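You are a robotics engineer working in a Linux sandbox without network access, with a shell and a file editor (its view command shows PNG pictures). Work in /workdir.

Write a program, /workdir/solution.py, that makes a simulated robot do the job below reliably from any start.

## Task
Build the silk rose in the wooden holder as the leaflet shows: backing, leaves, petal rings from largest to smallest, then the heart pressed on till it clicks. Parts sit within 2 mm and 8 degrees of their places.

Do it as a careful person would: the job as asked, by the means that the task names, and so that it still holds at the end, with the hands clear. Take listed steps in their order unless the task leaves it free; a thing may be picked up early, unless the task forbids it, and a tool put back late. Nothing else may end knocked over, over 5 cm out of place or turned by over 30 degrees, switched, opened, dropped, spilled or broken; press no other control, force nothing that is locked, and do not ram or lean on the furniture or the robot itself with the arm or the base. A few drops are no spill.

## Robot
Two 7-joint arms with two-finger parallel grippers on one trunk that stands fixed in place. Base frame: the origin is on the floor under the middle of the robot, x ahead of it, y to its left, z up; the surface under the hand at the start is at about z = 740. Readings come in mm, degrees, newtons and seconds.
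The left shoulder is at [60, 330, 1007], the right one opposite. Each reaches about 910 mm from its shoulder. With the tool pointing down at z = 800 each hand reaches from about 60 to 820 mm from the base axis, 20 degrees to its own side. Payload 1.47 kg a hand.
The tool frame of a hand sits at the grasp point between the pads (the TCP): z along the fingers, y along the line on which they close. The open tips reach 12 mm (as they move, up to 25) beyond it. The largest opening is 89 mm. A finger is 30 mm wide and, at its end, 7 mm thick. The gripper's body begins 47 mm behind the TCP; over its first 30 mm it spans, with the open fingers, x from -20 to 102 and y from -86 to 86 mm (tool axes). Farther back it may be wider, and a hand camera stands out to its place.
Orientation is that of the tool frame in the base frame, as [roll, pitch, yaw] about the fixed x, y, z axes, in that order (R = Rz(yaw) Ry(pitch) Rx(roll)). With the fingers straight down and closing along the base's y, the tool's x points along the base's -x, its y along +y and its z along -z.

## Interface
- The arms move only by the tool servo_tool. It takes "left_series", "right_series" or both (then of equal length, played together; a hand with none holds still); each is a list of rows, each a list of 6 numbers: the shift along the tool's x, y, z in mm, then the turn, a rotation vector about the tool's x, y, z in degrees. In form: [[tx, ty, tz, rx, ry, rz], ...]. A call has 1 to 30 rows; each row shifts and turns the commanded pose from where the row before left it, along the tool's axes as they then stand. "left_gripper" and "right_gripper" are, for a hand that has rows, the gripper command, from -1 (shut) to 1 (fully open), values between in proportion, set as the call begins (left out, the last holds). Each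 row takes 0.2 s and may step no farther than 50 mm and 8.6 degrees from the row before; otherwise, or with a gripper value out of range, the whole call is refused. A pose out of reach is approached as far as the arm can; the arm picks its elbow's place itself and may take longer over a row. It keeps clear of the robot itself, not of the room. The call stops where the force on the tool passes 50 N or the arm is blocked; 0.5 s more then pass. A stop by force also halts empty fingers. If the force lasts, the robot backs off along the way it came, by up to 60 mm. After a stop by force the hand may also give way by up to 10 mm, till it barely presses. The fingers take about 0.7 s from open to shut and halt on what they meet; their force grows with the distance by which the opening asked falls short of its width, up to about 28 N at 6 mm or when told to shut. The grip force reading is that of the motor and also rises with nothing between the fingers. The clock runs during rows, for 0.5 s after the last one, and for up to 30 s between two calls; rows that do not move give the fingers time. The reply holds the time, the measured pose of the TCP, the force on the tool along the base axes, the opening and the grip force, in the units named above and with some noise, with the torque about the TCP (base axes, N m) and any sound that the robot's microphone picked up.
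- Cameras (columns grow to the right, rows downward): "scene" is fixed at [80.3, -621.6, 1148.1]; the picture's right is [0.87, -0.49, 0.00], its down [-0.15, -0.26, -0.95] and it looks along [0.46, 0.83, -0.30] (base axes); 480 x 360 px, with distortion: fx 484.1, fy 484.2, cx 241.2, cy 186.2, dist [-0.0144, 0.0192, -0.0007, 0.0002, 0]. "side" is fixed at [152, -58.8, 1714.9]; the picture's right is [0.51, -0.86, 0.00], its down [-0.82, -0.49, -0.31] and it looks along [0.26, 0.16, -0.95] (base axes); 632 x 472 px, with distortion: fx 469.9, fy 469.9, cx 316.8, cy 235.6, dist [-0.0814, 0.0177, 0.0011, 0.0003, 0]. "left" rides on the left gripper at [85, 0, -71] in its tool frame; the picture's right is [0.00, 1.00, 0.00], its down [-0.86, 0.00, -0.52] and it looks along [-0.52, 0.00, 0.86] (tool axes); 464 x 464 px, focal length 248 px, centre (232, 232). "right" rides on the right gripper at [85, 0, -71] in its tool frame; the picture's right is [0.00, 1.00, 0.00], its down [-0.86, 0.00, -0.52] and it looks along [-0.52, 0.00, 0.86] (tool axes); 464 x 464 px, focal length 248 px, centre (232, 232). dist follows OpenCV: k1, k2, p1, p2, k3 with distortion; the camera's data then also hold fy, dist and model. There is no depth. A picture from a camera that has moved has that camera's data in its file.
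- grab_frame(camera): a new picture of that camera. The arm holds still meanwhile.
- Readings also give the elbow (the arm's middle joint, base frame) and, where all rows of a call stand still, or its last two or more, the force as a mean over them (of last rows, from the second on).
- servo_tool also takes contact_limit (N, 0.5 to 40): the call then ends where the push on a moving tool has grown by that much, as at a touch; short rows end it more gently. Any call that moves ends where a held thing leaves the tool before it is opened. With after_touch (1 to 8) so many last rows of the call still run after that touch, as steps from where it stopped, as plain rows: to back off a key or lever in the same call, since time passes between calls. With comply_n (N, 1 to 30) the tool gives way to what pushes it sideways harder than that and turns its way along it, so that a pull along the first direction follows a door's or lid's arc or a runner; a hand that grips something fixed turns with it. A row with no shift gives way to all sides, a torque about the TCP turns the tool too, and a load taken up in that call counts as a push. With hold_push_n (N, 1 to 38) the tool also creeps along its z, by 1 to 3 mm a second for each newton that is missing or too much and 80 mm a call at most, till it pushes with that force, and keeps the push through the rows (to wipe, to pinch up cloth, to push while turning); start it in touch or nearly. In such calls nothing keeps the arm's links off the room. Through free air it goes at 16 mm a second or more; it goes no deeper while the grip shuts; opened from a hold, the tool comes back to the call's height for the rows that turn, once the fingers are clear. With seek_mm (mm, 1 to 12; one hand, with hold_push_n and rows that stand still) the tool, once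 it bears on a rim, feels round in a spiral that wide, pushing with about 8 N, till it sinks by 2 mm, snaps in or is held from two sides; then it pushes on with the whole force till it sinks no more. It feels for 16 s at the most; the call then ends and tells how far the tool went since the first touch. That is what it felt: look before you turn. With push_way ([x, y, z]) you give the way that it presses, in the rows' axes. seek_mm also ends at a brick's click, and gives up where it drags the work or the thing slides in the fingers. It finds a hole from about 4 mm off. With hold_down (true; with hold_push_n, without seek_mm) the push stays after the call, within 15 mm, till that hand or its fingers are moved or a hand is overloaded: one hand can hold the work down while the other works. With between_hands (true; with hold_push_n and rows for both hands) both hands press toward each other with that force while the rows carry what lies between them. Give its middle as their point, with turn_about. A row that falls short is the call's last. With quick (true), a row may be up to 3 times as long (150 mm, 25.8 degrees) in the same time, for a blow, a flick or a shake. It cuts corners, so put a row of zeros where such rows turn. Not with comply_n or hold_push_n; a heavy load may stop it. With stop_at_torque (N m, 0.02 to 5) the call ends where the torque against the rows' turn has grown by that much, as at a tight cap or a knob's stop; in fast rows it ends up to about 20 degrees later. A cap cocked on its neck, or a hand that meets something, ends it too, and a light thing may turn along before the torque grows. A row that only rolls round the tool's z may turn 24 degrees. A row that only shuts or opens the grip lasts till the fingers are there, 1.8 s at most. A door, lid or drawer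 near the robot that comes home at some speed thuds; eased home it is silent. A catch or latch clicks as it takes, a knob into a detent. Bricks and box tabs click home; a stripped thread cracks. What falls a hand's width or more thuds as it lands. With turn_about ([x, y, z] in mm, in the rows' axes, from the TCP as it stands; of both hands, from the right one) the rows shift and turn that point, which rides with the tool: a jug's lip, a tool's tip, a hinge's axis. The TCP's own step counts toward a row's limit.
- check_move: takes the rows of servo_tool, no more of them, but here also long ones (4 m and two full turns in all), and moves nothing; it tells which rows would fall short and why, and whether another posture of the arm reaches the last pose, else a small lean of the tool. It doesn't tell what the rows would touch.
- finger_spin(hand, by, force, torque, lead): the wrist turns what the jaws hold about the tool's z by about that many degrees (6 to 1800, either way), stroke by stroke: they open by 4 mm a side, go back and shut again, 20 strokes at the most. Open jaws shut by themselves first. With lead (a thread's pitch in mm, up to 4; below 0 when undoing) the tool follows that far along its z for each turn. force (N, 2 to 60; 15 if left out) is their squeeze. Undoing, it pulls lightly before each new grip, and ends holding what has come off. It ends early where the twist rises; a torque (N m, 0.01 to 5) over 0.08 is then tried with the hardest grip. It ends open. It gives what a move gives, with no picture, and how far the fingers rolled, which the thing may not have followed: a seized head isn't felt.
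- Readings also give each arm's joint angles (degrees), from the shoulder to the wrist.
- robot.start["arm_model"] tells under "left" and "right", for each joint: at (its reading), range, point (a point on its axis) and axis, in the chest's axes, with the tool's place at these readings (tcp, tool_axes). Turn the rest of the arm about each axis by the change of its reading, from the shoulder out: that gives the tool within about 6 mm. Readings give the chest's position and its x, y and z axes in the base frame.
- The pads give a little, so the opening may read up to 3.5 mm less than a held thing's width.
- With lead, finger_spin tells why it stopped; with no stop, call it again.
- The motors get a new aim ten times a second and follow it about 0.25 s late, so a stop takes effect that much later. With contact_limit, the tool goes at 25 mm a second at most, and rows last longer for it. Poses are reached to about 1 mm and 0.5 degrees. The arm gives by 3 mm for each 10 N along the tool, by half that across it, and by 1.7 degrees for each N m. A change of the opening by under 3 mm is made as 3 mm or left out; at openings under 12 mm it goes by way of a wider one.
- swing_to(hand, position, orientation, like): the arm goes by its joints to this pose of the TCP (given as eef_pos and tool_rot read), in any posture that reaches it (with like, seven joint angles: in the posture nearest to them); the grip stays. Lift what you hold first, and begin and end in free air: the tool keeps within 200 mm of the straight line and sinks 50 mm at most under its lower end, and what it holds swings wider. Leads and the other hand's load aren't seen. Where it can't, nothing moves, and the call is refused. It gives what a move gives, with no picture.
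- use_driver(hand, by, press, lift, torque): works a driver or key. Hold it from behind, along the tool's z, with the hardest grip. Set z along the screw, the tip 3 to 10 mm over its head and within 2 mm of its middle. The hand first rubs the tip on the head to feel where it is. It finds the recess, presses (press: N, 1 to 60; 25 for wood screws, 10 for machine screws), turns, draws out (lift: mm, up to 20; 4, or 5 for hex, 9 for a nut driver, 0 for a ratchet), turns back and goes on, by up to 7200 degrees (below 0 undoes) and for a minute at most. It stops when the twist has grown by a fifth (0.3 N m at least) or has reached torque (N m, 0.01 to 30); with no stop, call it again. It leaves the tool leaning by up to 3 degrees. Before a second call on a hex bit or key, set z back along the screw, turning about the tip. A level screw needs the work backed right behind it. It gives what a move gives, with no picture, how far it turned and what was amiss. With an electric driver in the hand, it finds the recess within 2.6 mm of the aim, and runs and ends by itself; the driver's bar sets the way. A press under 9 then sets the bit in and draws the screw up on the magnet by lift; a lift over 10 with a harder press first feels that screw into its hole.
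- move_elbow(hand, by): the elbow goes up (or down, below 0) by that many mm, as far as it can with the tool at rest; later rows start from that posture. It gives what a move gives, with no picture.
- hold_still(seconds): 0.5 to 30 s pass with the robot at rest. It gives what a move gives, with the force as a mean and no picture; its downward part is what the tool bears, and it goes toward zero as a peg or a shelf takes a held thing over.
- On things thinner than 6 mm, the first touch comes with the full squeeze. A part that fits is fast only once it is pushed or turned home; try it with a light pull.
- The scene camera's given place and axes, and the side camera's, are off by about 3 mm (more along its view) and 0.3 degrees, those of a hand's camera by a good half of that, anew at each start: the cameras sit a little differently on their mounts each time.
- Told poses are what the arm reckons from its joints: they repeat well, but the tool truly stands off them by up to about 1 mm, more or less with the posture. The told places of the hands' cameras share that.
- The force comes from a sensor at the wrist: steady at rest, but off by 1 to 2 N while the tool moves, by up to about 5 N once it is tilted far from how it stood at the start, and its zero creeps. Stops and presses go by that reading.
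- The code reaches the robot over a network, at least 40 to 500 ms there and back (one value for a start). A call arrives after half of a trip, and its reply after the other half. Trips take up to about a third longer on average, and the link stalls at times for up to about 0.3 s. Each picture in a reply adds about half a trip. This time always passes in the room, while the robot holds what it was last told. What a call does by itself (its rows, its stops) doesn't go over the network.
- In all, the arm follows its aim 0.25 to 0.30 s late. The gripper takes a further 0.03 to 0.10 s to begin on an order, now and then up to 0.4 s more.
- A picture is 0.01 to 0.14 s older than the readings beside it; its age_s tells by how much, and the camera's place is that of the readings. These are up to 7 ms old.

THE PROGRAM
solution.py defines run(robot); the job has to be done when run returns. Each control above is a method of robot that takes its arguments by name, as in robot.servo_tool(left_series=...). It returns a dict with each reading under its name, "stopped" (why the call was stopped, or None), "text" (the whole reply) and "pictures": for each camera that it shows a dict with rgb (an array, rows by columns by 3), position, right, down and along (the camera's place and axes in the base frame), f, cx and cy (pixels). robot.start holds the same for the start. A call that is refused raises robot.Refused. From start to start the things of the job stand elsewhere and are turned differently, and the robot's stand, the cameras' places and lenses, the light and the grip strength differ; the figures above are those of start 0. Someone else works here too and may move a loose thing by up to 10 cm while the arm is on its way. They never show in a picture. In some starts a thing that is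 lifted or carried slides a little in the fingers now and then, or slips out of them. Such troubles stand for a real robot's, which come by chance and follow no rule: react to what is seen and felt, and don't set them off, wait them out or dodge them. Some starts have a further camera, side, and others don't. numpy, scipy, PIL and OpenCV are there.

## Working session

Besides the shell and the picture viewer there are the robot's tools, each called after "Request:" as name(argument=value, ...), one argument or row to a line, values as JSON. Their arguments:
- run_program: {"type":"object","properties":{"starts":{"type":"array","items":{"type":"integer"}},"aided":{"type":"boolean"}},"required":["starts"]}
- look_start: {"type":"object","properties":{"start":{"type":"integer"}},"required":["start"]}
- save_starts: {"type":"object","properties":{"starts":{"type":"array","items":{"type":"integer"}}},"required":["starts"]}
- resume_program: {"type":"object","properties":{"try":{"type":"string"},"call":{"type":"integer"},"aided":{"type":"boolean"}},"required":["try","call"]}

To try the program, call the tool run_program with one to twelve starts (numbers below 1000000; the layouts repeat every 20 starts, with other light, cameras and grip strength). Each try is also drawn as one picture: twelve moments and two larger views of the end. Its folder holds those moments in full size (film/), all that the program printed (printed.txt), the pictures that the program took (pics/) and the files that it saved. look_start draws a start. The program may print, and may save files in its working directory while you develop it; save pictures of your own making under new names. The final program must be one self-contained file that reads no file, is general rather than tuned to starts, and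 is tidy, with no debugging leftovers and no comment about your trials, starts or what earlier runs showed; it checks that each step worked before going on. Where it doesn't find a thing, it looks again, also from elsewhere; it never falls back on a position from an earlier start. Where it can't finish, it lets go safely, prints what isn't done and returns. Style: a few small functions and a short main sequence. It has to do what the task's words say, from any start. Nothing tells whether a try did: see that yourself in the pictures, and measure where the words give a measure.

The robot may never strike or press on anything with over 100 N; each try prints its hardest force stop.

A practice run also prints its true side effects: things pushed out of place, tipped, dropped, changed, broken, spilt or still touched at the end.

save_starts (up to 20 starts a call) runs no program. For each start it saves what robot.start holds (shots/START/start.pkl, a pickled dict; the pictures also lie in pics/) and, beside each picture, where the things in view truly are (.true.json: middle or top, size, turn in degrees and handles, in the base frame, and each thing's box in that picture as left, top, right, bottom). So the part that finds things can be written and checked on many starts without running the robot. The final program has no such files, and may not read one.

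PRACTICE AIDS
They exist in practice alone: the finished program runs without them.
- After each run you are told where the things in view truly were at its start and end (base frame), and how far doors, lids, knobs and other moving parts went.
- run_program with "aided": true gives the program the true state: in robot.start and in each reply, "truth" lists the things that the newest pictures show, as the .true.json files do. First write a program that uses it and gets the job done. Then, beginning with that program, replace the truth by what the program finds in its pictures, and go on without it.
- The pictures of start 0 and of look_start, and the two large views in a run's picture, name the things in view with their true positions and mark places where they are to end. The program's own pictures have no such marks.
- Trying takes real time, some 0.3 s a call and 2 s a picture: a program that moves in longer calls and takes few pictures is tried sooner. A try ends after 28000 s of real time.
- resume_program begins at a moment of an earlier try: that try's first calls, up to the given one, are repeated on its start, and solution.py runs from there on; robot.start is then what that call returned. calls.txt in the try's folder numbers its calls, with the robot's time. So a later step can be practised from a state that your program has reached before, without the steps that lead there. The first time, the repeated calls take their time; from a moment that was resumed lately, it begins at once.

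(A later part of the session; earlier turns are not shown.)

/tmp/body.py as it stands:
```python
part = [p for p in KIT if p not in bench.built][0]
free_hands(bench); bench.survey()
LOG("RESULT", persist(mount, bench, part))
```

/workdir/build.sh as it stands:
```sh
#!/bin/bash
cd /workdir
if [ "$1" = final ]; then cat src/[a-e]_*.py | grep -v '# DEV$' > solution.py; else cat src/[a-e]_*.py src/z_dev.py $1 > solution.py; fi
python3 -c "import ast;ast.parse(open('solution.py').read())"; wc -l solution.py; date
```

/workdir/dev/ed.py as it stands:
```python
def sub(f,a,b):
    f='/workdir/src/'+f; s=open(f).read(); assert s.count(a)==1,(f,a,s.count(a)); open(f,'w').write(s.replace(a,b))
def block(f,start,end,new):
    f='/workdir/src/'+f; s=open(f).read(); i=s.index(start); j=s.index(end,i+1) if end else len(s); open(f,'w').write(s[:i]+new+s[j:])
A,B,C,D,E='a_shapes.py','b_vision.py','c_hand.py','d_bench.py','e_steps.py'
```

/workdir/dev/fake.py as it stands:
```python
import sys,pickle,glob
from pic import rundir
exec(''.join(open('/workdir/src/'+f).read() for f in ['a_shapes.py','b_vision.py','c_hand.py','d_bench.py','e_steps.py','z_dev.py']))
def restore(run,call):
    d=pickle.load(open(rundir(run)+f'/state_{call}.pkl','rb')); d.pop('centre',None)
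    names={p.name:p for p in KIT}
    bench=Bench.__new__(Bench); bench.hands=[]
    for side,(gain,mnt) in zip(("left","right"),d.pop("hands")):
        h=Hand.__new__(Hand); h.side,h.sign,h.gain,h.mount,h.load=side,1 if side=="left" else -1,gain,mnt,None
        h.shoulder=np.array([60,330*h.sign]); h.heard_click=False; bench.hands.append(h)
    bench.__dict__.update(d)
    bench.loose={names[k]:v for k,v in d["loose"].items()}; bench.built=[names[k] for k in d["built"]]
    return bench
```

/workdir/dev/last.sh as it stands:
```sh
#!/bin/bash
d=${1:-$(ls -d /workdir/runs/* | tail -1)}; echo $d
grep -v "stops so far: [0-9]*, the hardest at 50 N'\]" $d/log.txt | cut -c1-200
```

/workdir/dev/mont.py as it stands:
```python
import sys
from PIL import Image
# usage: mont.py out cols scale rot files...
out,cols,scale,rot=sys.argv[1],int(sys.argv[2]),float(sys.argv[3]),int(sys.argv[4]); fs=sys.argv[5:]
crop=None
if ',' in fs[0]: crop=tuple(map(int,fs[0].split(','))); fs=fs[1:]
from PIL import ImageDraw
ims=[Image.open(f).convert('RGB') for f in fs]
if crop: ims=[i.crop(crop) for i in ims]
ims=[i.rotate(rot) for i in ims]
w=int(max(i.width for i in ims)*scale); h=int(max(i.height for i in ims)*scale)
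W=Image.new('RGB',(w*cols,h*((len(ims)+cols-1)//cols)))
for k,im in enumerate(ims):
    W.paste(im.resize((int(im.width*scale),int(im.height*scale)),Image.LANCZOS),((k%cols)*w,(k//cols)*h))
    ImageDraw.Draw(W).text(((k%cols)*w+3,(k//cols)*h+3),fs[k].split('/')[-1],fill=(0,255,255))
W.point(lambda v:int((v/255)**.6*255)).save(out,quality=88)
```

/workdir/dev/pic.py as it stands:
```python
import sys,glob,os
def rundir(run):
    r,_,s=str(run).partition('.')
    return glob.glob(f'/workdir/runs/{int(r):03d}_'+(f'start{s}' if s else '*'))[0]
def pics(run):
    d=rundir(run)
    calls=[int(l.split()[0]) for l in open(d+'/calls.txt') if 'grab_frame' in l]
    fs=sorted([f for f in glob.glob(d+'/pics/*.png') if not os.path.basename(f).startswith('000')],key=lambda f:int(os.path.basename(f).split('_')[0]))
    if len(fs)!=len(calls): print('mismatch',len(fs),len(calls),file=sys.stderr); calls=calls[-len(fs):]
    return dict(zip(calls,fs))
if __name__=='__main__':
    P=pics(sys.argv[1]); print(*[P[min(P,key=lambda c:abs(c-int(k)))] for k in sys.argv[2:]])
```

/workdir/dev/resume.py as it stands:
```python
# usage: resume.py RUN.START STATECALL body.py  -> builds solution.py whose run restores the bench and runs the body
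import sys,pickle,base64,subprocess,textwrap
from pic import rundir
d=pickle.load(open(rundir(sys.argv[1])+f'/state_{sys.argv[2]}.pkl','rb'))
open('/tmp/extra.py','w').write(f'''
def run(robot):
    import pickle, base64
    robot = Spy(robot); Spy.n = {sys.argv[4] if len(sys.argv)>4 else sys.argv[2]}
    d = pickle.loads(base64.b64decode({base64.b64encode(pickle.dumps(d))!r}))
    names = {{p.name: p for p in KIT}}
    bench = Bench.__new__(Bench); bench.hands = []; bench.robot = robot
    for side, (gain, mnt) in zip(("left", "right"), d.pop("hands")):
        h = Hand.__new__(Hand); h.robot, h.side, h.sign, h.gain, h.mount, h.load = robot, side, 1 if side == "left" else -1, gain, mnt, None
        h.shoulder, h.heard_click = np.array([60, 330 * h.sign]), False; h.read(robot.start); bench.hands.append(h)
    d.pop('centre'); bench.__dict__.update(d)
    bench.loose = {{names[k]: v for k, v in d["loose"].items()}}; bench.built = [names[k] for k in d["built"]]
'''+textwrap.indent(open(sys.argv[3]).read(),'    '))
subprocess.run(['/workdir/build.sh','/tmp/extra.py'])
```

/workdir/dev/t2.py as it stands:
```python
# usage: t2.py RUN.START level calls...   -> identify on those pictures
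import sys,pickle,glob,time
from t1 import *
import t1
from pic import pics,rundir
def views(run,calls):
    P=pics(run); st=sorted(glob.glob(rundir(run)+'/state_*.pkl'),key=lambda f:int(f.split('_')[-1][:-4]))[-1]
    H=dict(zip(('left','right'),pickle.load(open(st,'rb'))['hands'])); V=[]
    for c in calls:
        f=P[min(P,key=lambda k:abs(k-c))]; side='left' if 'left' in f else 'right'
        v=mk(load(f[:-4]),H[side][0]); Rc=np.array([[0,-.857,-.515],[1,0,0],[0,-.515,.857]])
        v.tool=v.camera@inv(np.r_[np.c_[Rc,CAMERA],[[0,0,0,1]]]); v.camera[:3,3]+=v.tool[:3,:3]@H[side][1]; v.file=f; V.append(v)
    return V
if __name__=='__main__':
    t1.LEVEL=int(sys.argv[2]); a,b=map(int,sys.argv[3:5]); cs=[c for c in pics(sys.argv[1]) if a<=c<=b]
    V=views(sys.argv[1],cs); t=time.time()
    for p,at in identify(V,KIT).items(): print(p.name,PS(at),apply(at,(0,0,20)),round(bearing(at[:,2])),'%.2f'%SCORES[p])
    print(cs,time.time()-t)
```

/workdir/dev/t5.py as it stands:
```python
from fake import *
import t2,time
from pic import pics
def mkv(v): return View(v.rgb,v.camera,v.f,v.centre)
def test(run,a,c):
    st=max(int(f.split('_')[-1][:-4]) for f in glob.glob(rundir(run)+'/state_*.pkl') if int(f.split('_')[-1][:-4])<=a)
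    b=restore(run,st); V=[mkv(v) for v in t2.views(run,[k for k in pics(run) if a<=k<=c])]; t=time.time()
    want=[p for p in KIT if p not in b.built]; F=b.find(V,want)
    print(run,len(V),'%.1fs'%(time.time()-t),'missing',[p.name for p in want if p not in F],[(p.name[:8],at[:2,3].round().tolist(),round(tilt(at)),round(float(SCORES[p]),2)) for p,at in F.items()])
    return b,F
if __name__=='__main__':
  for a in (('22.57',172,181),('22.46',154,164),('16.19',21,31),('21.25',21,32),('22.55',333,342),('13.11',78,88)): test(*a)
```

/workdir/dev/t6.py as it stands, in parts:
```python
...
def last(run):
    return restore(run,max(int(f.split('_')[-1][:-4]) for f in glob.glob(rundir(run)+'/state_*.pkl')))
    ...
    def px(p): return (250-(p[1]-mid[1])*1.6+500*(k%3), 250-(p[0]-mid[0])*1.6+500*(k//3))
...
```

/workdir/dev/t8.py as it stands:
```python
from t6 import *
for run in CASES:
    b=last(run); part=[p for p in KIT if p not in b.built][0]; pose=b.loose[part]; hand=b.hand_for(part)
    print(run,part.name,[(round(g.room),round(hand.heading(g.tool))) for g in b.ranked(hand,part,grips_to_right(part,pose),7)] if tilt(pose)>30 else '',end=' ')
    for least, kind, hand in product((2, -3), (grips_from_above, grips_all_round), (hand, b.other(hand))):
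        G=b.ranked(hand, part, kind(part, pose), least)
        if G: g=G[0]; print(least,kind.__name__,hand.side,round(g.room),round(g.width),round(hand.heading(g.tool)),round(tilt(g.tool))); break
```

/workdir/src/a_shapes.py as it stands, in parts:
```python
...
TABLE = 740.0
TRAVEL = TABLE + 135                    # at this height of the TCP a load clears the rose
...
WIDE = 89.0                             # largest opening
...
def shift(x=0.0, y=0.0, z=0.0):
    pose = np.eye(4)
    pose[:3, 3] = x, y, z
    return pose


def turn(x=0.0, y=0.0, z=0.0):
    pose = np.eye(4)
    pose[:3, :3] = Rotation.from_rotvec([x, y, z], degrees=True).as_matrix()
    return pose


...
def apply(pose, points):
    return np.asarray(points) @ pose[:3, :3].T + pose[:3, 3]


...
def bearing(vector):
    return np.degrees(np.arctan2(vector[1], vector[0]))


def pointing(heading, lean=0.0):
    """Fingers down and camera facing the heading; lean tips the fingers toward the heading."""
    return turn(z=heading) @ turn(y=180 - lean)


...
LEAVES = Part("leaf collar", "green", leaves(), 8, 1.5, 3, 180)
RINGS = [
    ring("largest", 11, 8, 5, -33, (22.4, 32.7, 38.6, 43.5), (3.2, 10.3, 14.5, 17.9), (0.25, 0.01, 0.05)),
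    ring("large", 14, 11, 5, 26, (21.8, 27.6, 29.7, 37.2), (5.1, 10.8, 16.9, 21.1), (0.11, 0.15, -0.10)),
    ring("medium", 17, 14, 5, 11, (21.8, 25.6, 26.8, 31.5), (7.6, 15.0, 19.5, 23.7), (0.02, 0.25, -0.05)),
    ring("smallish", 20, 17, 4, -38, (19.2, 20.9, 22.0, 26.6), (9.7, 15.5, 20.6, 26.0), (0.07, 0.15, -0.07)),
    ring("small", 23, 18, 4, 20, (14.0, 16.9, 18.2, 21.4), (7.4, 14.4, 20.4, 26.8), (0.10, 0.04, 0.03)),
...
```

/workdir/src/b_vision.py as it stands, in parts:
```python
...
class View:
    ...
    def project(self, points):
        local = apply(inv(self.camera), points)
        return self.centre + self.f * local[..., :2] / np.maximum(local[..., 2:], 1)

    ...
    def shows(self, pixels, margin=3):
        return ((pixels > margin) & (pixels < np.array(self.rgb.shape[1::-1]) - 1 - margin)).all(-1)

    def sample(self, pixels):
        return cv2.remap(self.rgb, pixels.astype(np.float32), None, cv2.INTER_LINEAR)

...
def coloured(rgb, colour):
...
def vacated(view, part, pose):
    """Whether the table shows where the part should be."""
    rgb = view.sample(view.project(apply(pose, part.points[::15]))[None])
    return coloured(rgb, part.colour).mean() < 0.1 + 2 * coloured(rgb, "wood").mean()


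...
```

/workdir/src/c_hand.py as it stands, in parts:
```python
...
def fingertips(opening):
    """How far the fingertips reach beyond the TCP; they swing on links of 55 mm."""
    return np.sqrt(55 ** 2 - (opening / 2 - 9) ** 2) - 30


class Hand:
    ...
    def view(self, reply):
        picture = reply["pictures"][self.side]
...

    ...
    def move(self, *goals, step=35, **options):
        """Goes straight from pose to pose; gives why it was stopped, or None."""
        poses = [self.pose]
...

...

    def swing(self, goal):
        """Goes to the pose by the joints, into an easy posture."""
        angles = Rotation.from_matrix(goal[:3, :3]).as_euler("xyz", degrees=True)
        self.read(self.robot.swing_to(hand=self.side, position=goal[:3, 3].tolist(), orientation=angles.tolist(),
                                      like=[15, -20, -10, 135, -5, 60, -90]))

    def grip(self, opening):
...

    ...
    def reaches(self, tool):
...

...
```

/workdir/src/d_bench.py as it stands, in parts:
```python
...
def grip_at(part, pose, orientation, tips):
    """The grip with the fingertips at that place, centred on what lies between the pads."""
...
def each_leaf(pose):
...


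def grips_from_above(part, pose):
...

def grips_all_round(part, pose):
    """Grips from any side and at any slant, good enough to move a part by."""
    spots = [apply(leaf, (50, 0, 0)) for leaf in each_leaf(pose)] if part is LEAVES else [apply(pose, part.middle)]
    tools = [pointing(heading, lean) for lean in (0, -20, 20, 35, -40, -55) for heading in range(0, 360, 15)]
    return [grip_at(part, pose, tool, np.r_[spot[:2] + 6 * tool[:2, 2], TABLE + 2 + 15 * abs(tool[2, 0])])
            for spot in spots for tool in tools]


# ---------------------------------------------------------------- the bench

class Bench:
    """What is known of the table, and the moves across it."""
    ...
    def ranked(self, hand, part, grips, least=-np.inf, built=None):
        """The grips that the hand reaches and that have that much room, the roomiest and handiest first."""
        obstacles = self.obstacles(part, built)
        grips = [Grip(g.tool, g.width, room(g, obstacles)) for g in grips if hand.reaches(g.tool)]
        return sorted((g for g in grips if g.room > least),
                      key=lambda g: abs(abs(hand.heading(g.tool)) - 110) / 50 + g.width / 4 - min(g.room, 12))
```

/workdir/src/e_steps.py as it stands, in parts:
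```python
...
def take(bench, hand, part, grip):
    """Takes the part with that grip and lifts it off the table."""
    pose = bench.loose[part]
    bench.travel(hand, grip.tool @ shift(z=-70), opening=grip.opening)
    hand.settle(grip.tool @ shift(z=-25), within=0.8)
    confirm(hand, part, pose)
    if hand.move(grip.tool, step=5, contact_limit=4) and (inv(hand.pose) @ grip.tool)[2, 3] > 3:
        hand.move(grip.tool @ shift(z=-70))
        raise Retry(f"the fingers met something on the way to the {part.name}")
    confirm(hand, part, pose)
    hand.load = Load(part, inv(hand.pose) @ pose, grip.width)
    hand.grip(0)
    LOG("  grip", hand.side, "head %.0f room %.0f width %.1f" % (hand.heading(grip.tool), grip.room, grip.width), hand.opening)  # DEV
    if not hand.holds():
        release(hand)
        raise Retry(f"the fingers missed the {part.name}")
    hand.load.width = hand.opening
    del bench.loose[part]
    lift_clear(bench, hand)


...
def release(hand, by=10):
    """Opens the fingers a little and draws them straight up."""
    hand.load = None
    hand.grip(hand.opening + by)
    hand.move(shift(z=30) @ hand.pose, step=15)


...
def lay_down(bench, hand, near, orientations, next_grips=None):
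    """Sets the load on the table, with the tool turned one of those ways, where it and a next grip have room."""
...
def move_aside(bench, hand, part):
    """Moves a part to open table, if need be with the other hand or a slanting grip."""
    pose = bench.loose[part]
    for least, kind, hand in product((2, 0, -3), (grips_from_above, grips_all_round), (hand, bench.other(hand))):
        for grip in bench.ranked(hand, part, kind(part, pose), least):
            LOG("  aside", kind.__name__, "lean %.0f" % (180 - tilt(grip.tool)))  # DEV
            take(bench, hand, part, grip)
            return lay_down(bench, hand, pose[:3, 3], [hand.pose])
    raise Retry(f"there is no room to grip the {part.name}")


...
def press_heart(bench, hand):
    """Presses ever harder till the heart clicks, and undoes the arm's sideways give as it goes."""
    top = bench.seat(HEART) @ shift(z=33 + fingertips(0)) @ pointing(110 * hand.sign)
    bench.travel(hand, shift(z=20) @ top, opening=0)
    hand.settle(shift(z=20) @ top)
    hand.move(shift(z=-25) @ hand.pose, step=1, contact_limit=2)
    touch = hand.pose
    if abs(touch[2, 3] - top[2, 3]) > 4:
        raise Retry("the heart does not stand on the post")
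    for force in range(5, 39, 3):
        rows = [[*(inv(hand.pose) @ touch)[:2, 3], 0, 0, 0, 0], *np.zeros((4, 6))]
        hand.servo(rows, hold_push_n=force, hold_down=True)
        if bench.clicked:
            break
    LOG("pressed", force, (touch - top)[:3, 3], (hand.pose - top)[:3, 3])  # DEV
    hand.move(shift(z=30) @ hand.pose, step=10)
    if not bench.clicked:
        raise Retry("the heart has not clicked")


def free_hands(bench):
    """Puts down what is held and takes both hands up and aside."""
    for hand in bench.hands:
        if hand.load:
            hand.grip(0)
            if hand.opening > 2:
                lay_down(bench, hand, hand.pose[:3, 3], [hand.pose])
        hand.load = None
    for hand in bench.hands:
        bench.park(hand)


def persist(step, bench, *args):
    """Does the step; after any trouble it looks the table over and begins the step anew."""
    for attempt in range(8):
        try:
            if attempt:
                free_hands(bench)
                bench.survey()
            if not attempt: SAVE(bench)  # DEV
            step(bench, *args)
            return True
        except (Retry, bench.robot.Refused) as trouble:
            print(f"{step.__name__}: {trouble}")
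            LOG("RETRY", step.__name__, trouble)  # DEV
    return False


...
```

```bash
cd /workdir/dev && ./last.sh; python3 resume.py 23.54 121 /tmp/body.py 137
```

```text
/workdir/runs/034_start48
[119] survey missing [] low 0.58 leaflet [638.6 -77.7 740.  613.4 346.3 740. ] 378
[124] leaf collar [577.1 202.5 759.7] yaw 162.3 tilt 167.1 0.56 moved 1 [([582.0, 188.0, 753.0], -168.0, 167, [729.0, 777.0])]
[131]   grip left head 162 room 7 width 30.4 28.0
[131]   draw [-14.1  14.2]
[135]   laid [376.1 291.3 760.6] yaw 79.8 tilt 167.4 head 80 room 31 -0.6
[141] leaf collar [377.9 289.3 752.7] yaw -158.2 tilt 179.9 0.70 moved 3 [([365.0, 283.0, 747.0], 112.0, 180, [740.0, 755.0])]
[148]   grip left head 82 room 39 width 30.9 28.8
[151]   laid [379.6 323.4 774.2] yaw -161.5 tilt 86.8 head 110 room 20 0.8
[157] leaf collar [389.1 291.4 739.3] yaw 46.0 tilt 0.1 0.89 moved 33 [([376.0, 295.0, 747.0], -104.0, 0, [740.0, 755.0])]
[163]   grip left head 166 room 53 width 30.9 28.8
[166]   held [ 0.2 -2.1  0.5] yaw 0.1 tilt 0.1 0.75 28.8 [550.5 162.  849.7] yaw -59.9 tilt 0.3 [([559.0, 175.0, 857.0], 150.0, 0, [850.0, 865.0])]
[166]   post area 162
[166]   aim [-0.9  1. ]
[177]   lowered [ 0.   0.  -0.1] entry 31.5 [0.1, 0.4, 0.8]
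[178]     [([525.0, 114.0, 780.0], 150.0, 0, [773.0, 788.0])]
[184]     after [([525.0, 114.0, 780.0], 150.0, 0, [773.0, 788.0])]
[184]   post area 190
[184]   rim 0.099 0
[184] RESULT True
1144 solution.py
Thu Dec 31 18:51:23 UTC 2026
```

Request:
resume_program(
  try="023_start54",
  call=137,
  aided=true,
)

```text
start 54: the program ran to its end; ended at 725 s after 165 calls; force stops 0; side effects: none; picture: runs/035_start54/film.png
truly, at the start (base frame, mm): brooch backing middle [316.0, -49.0, 760.0], turned 146.0 degrees; leaf collar middle [311.0, 251.0, 747.0], turned 108.0 degrees; largest petal ring middle [435.0, -163.0, 750.0], turned -85.0 degrees; large petal ring middle [474.0, 198.0, 752.0], turned 13.0 degrees; medium petal ring middle [432.0, -22.0, 753.0], turned 22.0 degrees; smallish petal ring middle [360.0, 81.0, 754.0], turned -140.0 degrees; small petal ring middle [279.0, 92.0, 754.0], turned 3.0 degrees; smallest petal ring middle [514.0, -259.0, 753.0], turned 43.0 degrees; rose heart middle [304.0, 11.0, 750.0], turned -88.0 degrees; leaflet middle [639.0, 77.0, 873.0], turned -92.0 degrees; large yellow ribbon reel middle [662.0, -400.0, 753.0], turned -70.0 degrees
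truly, at the end (base frame, mm): brooch backing middle [416.0, 50.0, 785.0], turned 140.0 degrees; leaf collar middle [432.0, 139.0, 747.0], turned 68.0 degrees; largest petal ring middle [435.0, -163.0, 750.0], turned -85.0 degrees; large petal ring middle [474.0, 198.0, 752.0], turned 13.0 degrees; medium petal ring middle [314.0, -158.0, 753.0], turned 22.0 degrees; smallish petal ring middle [353.0, 168.0, 754.0], turned -118.0 degrees; small petal ring middle [279.0, 92.0, 754.0], turned 3.0 degrees; smallest petal ring middle [514.0, -259.0, 753.0], turned 43.0 degrees; rose heart middle [304.0, 11.0, 750.0], turned -88.0 degrees; leaflet middle [639.0, 77.0, 873.0], turned -92.0 degrees; large yellow ribbon reel middle [662.0, -400.0, 753.0], turned -70.0 degrees
mount: the leaf collar has moved
mount: the leaf collar has moved
mount: the leaf collar has moved
mount: the leaf collar has moved
mount: the leaf collar has moved
mount: the leaf collar has moved
mount: the leaf collar has moved
mount: the leaf collar has moved
```

```bash
cd /workdir/dev && ./last.sh; python3 resume.py 23.42 194 /tmp/body.py 209
```

```text
/workdir/runs/035_start54
[147] survey missing [] low 0.80 leaflet [ 537.6 -130.6  740.   553.1  287.2  740. ] 418
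[152] leaf collar [418.2 144.8 740.5] yaw 98.1 tilt 0.3 0.91 moved 0 [([432.0, 139.0, 747.0], 68.0, 0, [740.0, 755.0])]
[152]   aside grips_all_round lean 20
[157] RETRY mount the leaf collar has moved
[167] survey missing [] low 0.81 leaflet [ 537.5 -130.6  740.   552.8  287.2  740. ] 418
[172] leaf collar [418.2 144.9 740.3] yaw -21.9 tilt 0.2 0.92 moved 0 [([432.0, 139.0, 747.0], 68.0, 0, [740.0, 755.0])]
[172]   aside grips_all_round lean 20
[178] RETRY mount the leaf collar has moved
[189] survey missing [] low 0.80 leaflet [ 538.  -132.7  740.   553.   289.2  740. ] 418
[194] leaf collar [418.4 144.9 740.4] yaw 98.1 tilt 0.3 0.92 moved 1 [([432.0, 139.0, 747.0], 68.0, 0, [740.0, 755.0])]
[194]   aside grips_all_round lean 20
[200] RETRY mount the leaf collar has moved
[211] survey missing [] low 0.81 leaflet [ 537.7 -130.6  740.   553.   287.2  740. ] 418
[216] leaf collar [418.3 145.  740.2] yaw -21.9 tilt 0.4 0.92 moved 0 [([432.0, 139.0, 747.0], 68.0, 0, [740.0, 755.0])]
[216]   aside grips_all_round lean 20
[221] RETRY mount the leaf collar has moved
[231] survey missing [] low 0.84 leaflet [ 537.8 -130.6  740.   553.1  287.2  740. ] 418
[236] leaf collar [418.2 144.8 740.2] yaw -21.9 tilt 0.1 0.91 moved 1 [([432.0, 139.0, 747.0], 68.0, 0, [740.0, 755.0])]
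[236]   aside grips_all_round lean 20
[241] RETRY mount the leaf collar has moved
[251] survey missing [] low 0.82 leaflet [ 538.  -130.6  740.   552.9  287.2  740. ] 418
[256] leaf collar [418.3 144.8 740.5] yaw 98.1 tilt 0.4 0.90 moved 1 [([432.0, 139.0, 747.0], 68.0, 0, [740.0, 755.0])]
[256]   aside grips_all_round lean 20
[261] RETRY mount the leaf collar has moved
[272] survey missing [] low 0.82 leaflet [ 537.9 -132.7  740.   552.8  287.2  740. ] 418
[277] leaf collar [418.2 144.8 740.6] yaw 98.1 tilt 0.3 0.90 moved 0 [([432.0, 139.0, 747.0], 68.0, 0, [740.0, 755.0])]
[277]   aside grips_all_round lean 20
[282] RETRY mount the leaf collar has moved
[292] survey missing [] low 0.81 leaflet [ 537.8 -130.6  740.   553.   287.2  740. ] 418
[297] leaf collar [418.3 144.6 740.6] yaw 98.1 tilt 0.2 0.91 moved 1 [([432.0, 139.0, 747.0], 68.0, 0, [740.0, 755.0])]
[297]   aside grips_all_round lean 20
[302] RETRY mount the leaf collar has moved
[302] RESULT False
1144 solution.py
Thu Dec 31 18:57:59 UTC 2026
```

Request:
resume_program(
  try="023_start42",
  call=209,
  aided=true,
)

```text
start 42: the program ran to its end; ended at 637 s after 120 calls; force stops 1, the hardest at 50 N; side effects: none; picture: runs/036_start42/film.png
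truly, at the start (base frame, mm): brooch backing middle [337.0, 117.0, 760.0], turned -171.0 degrees; leaf collar middle [433.0, 331.0, 747.0], turned 21.0 degrees; largest petal ring middle [624.0, -265.0, 750.0], turned -124.0 degrees; large petal ring middle [558.0, 177.0, 752.0], turned -11.0 degrees; medium petal ring middle [507.0, -171.0, 753.0], turned -120.0 degrees; smallish petal ring middle [591.0, 305.0, 754.0], turned -81.0 degrees; small petal ring middle [357.0, -79.0, 754.0], turned 34.0 degrees; smallest petal ring middle [397.0, 24.0, 753.0], turned -151.0 degrees; rose heart middle [466.0, 211.0, 750.0], turned -42.0 degrees
truly, at the end (base frame, mm): brooch backing middle [517.0, 50.0, 785.0], turned -174.0 degrees; leaf collar middle [528.0, 39.0, 780.0], turned 44.0 degrees; largest petal ring middle [517.0, 51.0, 786.0], turned -91.0 degrees; large petal ring middle [517.0, 50.0, 791.0], turned -19.0 degrees; medium petal ring middle [517.0, 49.0, 795.0], turned 128.0 degrees; smallish petal ring middle [591.0, 305.0, 754.0], turned -81.0 degrees; small petal ring middle [357.0, -79.0, 754.0], turned 34.0 degrees; smallest petal ring middle [397.0, 24.0, 753.0], turned -151.0 degrees; rose heart middle [466.0, 211.0, 750.0], turned -42.0 degrees; leaflet middle [741.0, 50.0, 873.0], turned -90.0 degrees; brown stock box middle [762.0, 500.0, 769.0], turned -91.0 degrees
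mount: the fingers missed the medium petal ring
mount: the right hand did not arrive: out of reach
mount: the right hand did not get out of the way
mount: the right hand did not arrive: stopped in row 3 (right hand): the held thing left the tool; the commanded pose is now the measured one
mount: the right hand did not get out of the way
```

```bash
cd /workdir/dev && ./last.sh
```

```text
/workdir/runs/036_start42
[219] survey missing [] low 0.82 leaflet [ 648.1 -156.8  740.   646.7  259.2  740. ] 418
[223] medium petal ring [ 549.5 -111.3  763.7] yaw 100.5 tilt 179.2 0.85 moved 1 [([550.0, -111.0, 753.0], 130.0, 179, [739.0, 766.0])]
[229]    ! ['stops so far: 1, the hardest at 50 N', 'stopped in row 1 (right hand): the force on the tool passed its limit at 50 N (the readings are from after the']
[229]   grip right head -97 room 18 width 62.1 50.3
[231] RETRY mount the fingers missed the medium petal ring
[241] survey missing [] low 0.81 leaflet [ 648.3 -156.8  740.   646.8  255.2  740. ] 418
[245] medium petal ring [ 553.5 -109.1  763.3] yaw 102.1 tilt 179.4 0.85 moved 1 [([555.0, -109.0, 753.0], 132.0, 179, [739.0, 766.0])]
[251]   grip right head -96 room 17 width 62.1 58.8
[253] short [9.4 1.5 0.3] yaw -0.0 tilt 0.2 [ 551.4 -105.4  794.7] -110.0 [-17.3, 35.8, 22.8, 126.5, 101.6, 54.5, -163.0]
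[253] RETRY mount the right hand did not arrive: out of reach
[255]    ! ['stops so far: 1, the hardest at 50 N', 'stopped in row 3 (right hand): the held thing left the tool; the commanded pose is now the measured one']
[255] RETRY mount the right hand did not get out of the way
[265] survey missing [] low 0.82 leaflet [ 647.6 -156.8  740.   646.6  255.2  740. ] 418
[269] medium petal ring [558.  -80.9 763.7] yaw 99.2 tilt 179.4 0.84 moved 1 [([559.0, -81.0, 753.0], 129.0, 179, [739.0, 766.0])]
[275]   grip right head -135 room 15 width 62.1 58.8
[276]    ! ['stops so far: 1, the hardest at 50 N', 'stopped in row 3 (right hand): the held thing left the tool; the commanded pose is now the measured one']
[276] short [-2.3  0.2  5.5] yaw 0.1 tilt 0.1 [561.7 -81.  784.6] -135.1 [26.3, 30.3, 0.0, 106.7, 0.4, 42.4, -19.0]
[276] RETRY mount the right hand did not arrive: stopped in row 3 (right hand): the held thing left the tool; the commanded pose is now the measured one
[278]    ! ['stops so far: 1, the hardest at 50 N', 'stopped in row 2 (right hand): the held thing left the tool; the commanded pose is now the measured one']
[278] RETRY mount the right hand did not get out of the way
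[288] survey missing [] low 0.80 leaflet [ 647.6 -156.8  740.   647.3  255.2  740. ] 418
[292] medium petal ring [562.4 -79.  763.4] yaw 172.6 tilt 179.2 0.84 moved 1 [([563.0, -79.0, 753.0], 130.0, 179, [739.0, 766.0])]
[298]   grip right head -133 room 15 width 62.1 61.0
[301]   laid [ 551.3 -110.2  777.7] yaw 173.5 tilt 107.6 head -110 room 23 0.7
[307] medium petal ring [ 538.1 -115.8  739.4] yaw 53.1 tilt 0.4 0.93 moved 14 [([539.0, -116.0, 753.0], 96.0, 0, [740.0, 766.0])]
[313]   grip right head -109 room 26 width 62.1 62.9
[316]   held [1.3 1.3 1.1] yaw -0.1 tilt 0.4 0.72 62.9 [528.4 -31.6 840.7] yaw 82.5 tilt 0.1 [([529.0, -33.0, 853.0], 126.0, 1, [840.0, 867.0])]
[316]   post area 65
[316]   aim [0.1 0.1]
[322]   lowered [-0.1  0.7  6.8] entry 22.5 [0.3, 0.2, 0.6]
[323]     [([517.0, 50.0, 801.0], 126.0, 1, [788.0, 815.0])]
[329]     after [([517.0, 49.0, 795.0], 128.0, 0, [782.0, 808.0])]
[329]   post area 69
[329]   rim 0.203 3
[329] RESULT True
```

```bash
cd /workdir/dev && cat > /tmp/p.py <<'E'
import sys; sys.path.insert(0,'/workdir/dev')
from t5 import *
from t6 import last
import shutil
for run,ref,cs in (('35','23.54',(155,157)),('23.48','23.48',(260,262))):
    if run=='35': shutil.copy(rundir(ref)+'/state_247.pkl',rundir(run)+'/state_999.pkl')
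    b=last(ref); P=pics(run)
    for c in cs:
        v=mkv(t2.views(run,[c])[0]); px=v.project(apply(b.loose[LEAVES],LEAVES.points[::15])); rgb=v.sample(px[None])
        print(P[min(P,key=lambda k:abs(k-c))],'shown %.2f green %.2f wood %.2f'%(v.shows(px).mean(),coloured(rgb,'green').mean(),coloured(rgb,'wood').mean()))
        im=v.rgb.clip(0,255).astype(np.uint8).copy()
        for p in px[v.shows(px)].astype(int): im[p[1],p[0]]=(0,0,255)
        cv2.imwrite(f'/tmp/q{run}_{c}.png',im[...,::-1])
E
OMP_NUM_THREADS=1 python3 /tmp/p.py; cd ..; python3 dev/mont.py v/a.jpg 4 0.8 0 /tmp/q*.png
```

```text
/workdir/runs/035_start54/pics/189_left.png shown 1.00 green 0.71 wood 0.11
/workdir/runs/035_start54/pics/191_left.png shown 1.00 green 0.50 wood 0.30
/workdir/runs/023_start48/pics/305_left.png shown 1.00 green 0.75 wood 0.06
/workdir/runs/023_start48/pics/305_left.png shown 1.00 green 0.75 wood 0.06mismatch 64 107
mismatch 64 107
mismatch 64 107
```

View /workdir/v/a.jpg

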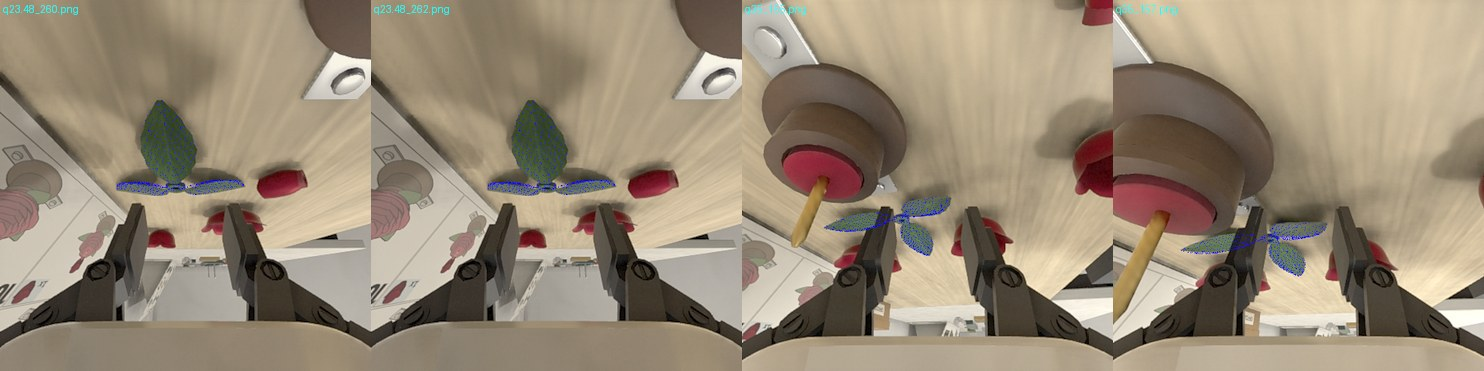

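```bash
cd /workdir/dev && python3 - <<'E'
from ed import *
sub(B,'''    rgb = view.sample(view.project(apply(pose, part.points[::15]))[None])
    return coloured(rgb, part.colour).mean() < 0.1 + 2 * coloured(rgb, "wood").mean()''',
'''    rgb = view.sample(view.project(apply(pose, part.points[::15])) + [[(0, slack)] for slack in (-3, 0, 3)])
    return coloured(rgb, part.colour).any(0).mean() < 0.1 + 2 * coloured(rgb, "wood").all(0).mean()''')
sub(E,'''        hand.move(grip.tool @ shift(z=-70))
''','')
sub(E,'''    """Opens the fingers a little and draws them straight up."""
    hand.load = None
    hand.grip(hand.opening + by)
    hand.move(shift(z=30) @ hand.pose, step=15)
''','''    """Opens the fingers a little and draws them back."""
    hand.load = None
    hand.grip(hand.opening + by)
    hand.back_off()
''')
sub(E,'''    hand.move(shift(z=30) @ hand.pose, step=10)
    if not bench.clicked''','''    hand.back_off()
    if not bench.clicked''')
sub(C,'''    def swing(self, goal):''','''    def back_off(self):
        """Draws the fingers back along their length, if they are down among the things."""
        if self.pose[2, 3] < TRAVEL - 10:
            self.move(self.pose @ shift(z=-40), step=15)

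    def swing(self, goal):''')
sub(E,'''        if hand.load:
            hand.grip(0)
            if hand.opening > 2:
                lay_down(bench, hand, hand.pose[:3, 3], [hand.pose])
''','''        hand.back_off()
        if hand.load:
            hand.grip(0)
            if hand.opening > 2:
                lay_down(bench, hand, hand.pose[:3, 3], [hand.pose])
''')
sub(E,'for attempt in range(8)','for attempt in range(12)')
E
python3 resume.py 23.54 121 /tmp/body.py 137; grep -h "pressed" ../runs/033*/log.txt; python3 - <<'E'
from fake import *
print(740+25+31+33+fingertips(0))
E
```

```text
1149 solution.py
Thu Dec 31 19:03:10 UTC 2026
[506] pressed 8 [ 0.2 -0.4 -0.2] [ 1.1  0.3 -1.4]
853.2586398650021
```

Request:
resume_program(
  try="023_start54",
  call=137,
  aided=true,
)

```text
start 54: the program ran to its end; ended at 566 s after 114 calls; force stops 1, the hardest at 50 N; side effects: none; picture: runs/037_start54/film.png
truly, at the start (base frame, mm): brooch backing middle [316.0, -49.0, 760.0], turned 146.0 degrees; leaf collar middle [311.0, 251.0, 747.0], turned 108.0 degrees; largest petal ring middle [435.0, -163.0, 750.0], turned -85.0 degrees; large petal ring middle [474.0, 198.0, 752.0], turned 13.0 degrees; medium petal ring middle [432.0, -22.0, 753.0], turned 22.0 degrees; smallish petal ring middle [360.0, 81.0, 754.0], turned -140.0 degrees; small petal ring middle [279.0, 92.0, 754.0], turned 3.0 degrees; smallest petal ring middle [514.0, -259.0, 753.0], turned 43.0 degrees; rose heart middle [304.0, 11.0, 750.0], turned -88.0 degrees; leaflet middle [639.0, 77.0, 873.0], turned -92.0 degrees; large yellow ribbon reel middle [662.0, -400.0, 753.0], turned -70.0 degrees
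truly, at the end (base frame, mm): brooch backing middle [417.0, 51.0, 785.0], turned 141.0 degrees; leaf collar middle [402.0, 51.0, 780.0], turned -91.0 degrees; largest petal ring middle [435.0, -163.0, 750.0], turned -85.0 degrees; large petal ring middle [520.0, 214.0, 752.0], turned -14.0 degrees; medium petal ring middle [314.0, -158.0, 753.0], turned 22.0 degrees; smallish petal ring middle [353.0, 168.0, 754.0], turned -118.0 degrees; small petal ring middle [279.0, 92.0, 754.0], turned 3.0 degrees; smallest petal ring middle [514.0, -259.0, 753.0], turned 43.0 degrees; rose heart middle [304.0, 11.0, 750.0], turned -88.0 degrees; leaflet middle [639.0, 77.0, 873.0], turned -92.0 degrees; large yellow ribbon reel middle [662.0, -400.0, 753.0], turned -70.0 degrees; brown stock box middle [662.0, 500.0, 769.0], turned -91.0 degrees
mount: the fingers missed the leaf collar
mount: the fingers missed the leaf collar
mount: the leaf collar sits askew in the fingers
```

```bash
cd /workdir/dev && ./last.sh; ../build.sh dev/drops.py
```

```text
/workdir/runs/037_start54
[148] survey missing [] low 0.83 leaflet [ 537.8 -130.6  740.   552.8  287.2  740. ] 418
[153] leaf collar [418.2 144.9 740.4] yaw 98.1 tilt 0.3 0.91 moved 1 [([432.0, 139.0, 747.0], 68.0, 0, [740.0, 755.0])]
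[153]   aside grips_all_round lean 20
[160]   grip left head 75 room 6 width 30.2 0.0
[162] RETRY mount the fingers missed the leaf collar
[173] survey missing [] low 0.83 leaflet [ 537.6 -130.6  740.   553.   287.2  740. ] 418
[178] leaf collar [432.8 146.3 740.4] yaw -26.6 tilt 0.2 0.89 moved 1 [([446.0, 139.0, 747.0], 63.0, 0, [740.0, 755.0])]
[178]   aside grips_all_round lean 20
[184]    ! ['stops so far: 1, the hardest at 50 N', 'stopped in row 1 (left hand): the force on the tool passed its limit at 50 N (the readings are from after the ']
[184]   grip left head 120 room 9 width 35.1 1.1
[186] RETRY mount the fingers missed the leaf collar
[198] survey missing [] low 0.77 leaflet [ 537.8 -130.6  740.   553.3  287.2  740. ] 418
[203] leaf collar [455.8 177.7 742.5] yaw 38.7 tilt 14.4 0.76 moved 1 [([456.0, 162.0, 747.0], 8.0, 14, [722.0, 772.0])]
[209]   grip left head 158 room 15 width 30.3 28.1
[212]   held [ 0.1  0.1 -0.8] yaw -0.4 tilt 0.5 0.72 28.1 [456.6 110.9 851.5] yaw -60.8 tilt 14.4 [([440.0, 113.0, 857.0], -92.0, 14, [832.0, 882.0])]
[212]   post area 179
[212]   aim [0.4 1. ]
[212] RETRY mount the leaf collar sits askew in the fingers
[215]   laid [402.1 298.2 742. ] yaw -60.8 tilt 14.4 head 59 room 49 -0.5
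[227] survey missing [] low 0.81 leaflet [ 537.7 -130.6  740.   553.   289.2  740. ] 418
[232] leaf collar [402.6 298.5 740.3] yaw 59.2 tilt 0.1 0.93 moved 1 [([387.0, 299.0, 747.0], -91.0, 0, [740.0, 755.0])]
[238]   grip left head 59 room 45 width 30.9 28.8
[241]   held [-0.6 -0.4  0.1] yaw -0.5 tilt 0.0 0.73 28.8 [455.6 111.3 848.3] yaw 58.7 tilt 0.4 [([440.0, 112.0, 855.0], -91.0, 0, [848.0, 863.0])]
[241]   post area 171
[241]   aim [0.7 1. ]
[244]   lowered [ 0.2  0.2 -0.2] entry 31.5 [-0.2, 0.6, -0.1]
[245]     [([402.0, 51.0, 780.0], -91.0, 1, [772.0, 789.0])]
[251]     after [([402.0, 51.0, 780.0], -91.0, 0, [773.0, 788.0])]
[251]   post area 190
[251]   rim 0.108 0
[251] RESULT True
1157 solution.py
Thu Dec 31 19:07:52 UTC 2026
```

```bash
cd /workdir/dev && python3 - <<'E'
from ed import *
sub(D,'''    spots = [apply(leaf, (50, 0, 0)) for leaf in each_leaf(pose)] if part is LEAVES else [apply(pose, part.middle)]
    tools = [pointing(heading, lean) for lean in (0, -20, 20, 35, -40, -55) for heading in range(0, 360, 15)]
''','''    spots, leans = [apply(pose, part.middle)], (0, -20, 20, 35, -40, -55)
    if part is LEAVES:  # too flat for a slant
        spots, leans = [apply(leaf, (40, 0, 0)) for leaf in each_leaf(pose)], (0,)
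    tools = [pointing(heading, lean) for lean in leans for heading in range(0, 360, 15)]
''')
E
OMP_NUM_THREADS=1 python3 t8.py; ../build.sh dev/drops.py
```

```text
23.57 smallest petal ring [] 2 grips_all_round left 9 32 90 145
23.41 small petal ring [] 2 grips_all_round right 4 40 -60 125
23.47 heart [] -3 grips_from_above right 2 31 -31 180
23.49 heart [] 2 grips_all_round left 6 33 60 145
23.54 leaf collar  2 grips_all_round left 8 89 180 180
23.48 leaf collar [] 2 grips_from_above left 8 31 153 180
1159 solution.py
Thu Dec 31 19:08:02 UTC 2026
```

```bash
cd /workdir/dev && python3 - <<'E'
from ed import *
sub(D,"for g in grips if hand.reaches(g.tool)]\n        return sorted","for g in grips if g.width < WIDE and hand.reaches(g.tool)]\n        return sorted")
E
sed -i 's/(2, -3)/(2, 0, -3)/' t8.py; OMP_NUM_THREADS=1 python3 t8.py; python3 - <<'E'
from fake import *
for t in (0,3,8,15):
  print(t,[round(g.width) for g in grips_from_above(RINGS[0],shift(500,0,739)@turn(x=t))])
E
../build.sh dev/drops.py
```

```text
23.57 smallest petal ring [] 2 grips_all_round left 9 32 90 145
23.41 small petal ring [] 2 grips_all_round right 4 40 -60 125
23.47 heart [] 0 grips_from_above right 2 31 -31 180
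23.49 heart [] 2 grips_all_round left 6 33 60 145
23.54 leaf collar  0 grips_all_round left 0 86 75 180
23.48 leaf collar [] 2 grips_from_above left 8 31 153 180
0 [84, 84, 84, 84, 84, 84, 84, 84, 84, 84]
3 [84, 84, 84, 84, 84, 84, 84, 84, 84, 84]
8 [83, 84, 84, 84, 83, 83, 84, 84, 84, 83]
15 [21, 83, 84, 83, 81, 21, 83, 84, 83, 81]
1159 solution.py
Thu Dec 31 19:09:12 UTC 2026
```

```bash
cd /workdir/dev && python3 - <<'E'
from ed import *
block(D,'def grips_all_round','\n\n# -----','''def grips_all_round(part, pose):
    """Grips from any side and at any slant, good enough to move a part by."""
    def at(spot, tool):
        return grip_at(part, pose, tool, np.r_[spot[:2] + 6 * tool[:2, 2], TABLE + 2 + 15 * abs(tool[2, 0])])

    if part is LEAVES:  # too flat for a slant
        return [at(apply(leaf, (x, 0, 0)), pointing(bearing(leaf[:, 0]) + angle))
                for leaf in each_leaf(pose) for x in (26, 42) for angle in (0, 180)]
    return [at(apply(pose, part.middle), pointing(heading, lean))
            for lean in (0, -20, 20, 35, -40, -55) for heading in range(0, 360, 15)]
''')
sub(D,"for g in grips if g.width < WIDE and hand.reaches(g.tool)]","for g in grips if hand.reaches(g.tool)]")
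sub(E,"product((2, 0, -3),","product((2, 0, -3, -6),")
E
sed -i 's/(2, 0, -3)/(2, 0, -3, -6)/' t8.py; OMP_NUM_THREADS=1 python3 t8.py; ../build.sh dev/drops.py
```

```text
23.57 smallest petal ring [] 2 grips_all_round left 9 32 90 145
23.41 small petal ring [] 2 grips_all_round right 4 40 -60 125
23.47 heart [] 0 grips_from_above right 2 31 -31 180
23.49 heart [] 2 grips_all_round left 6 33 60 145
23.54 leaf collar  -3 grips_all_round left 0 31 158 180
23.48 leaf collar [] 2 grips_from_above left 8 31 153 180
1161 solution.py
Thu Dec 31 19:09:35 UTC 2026
```

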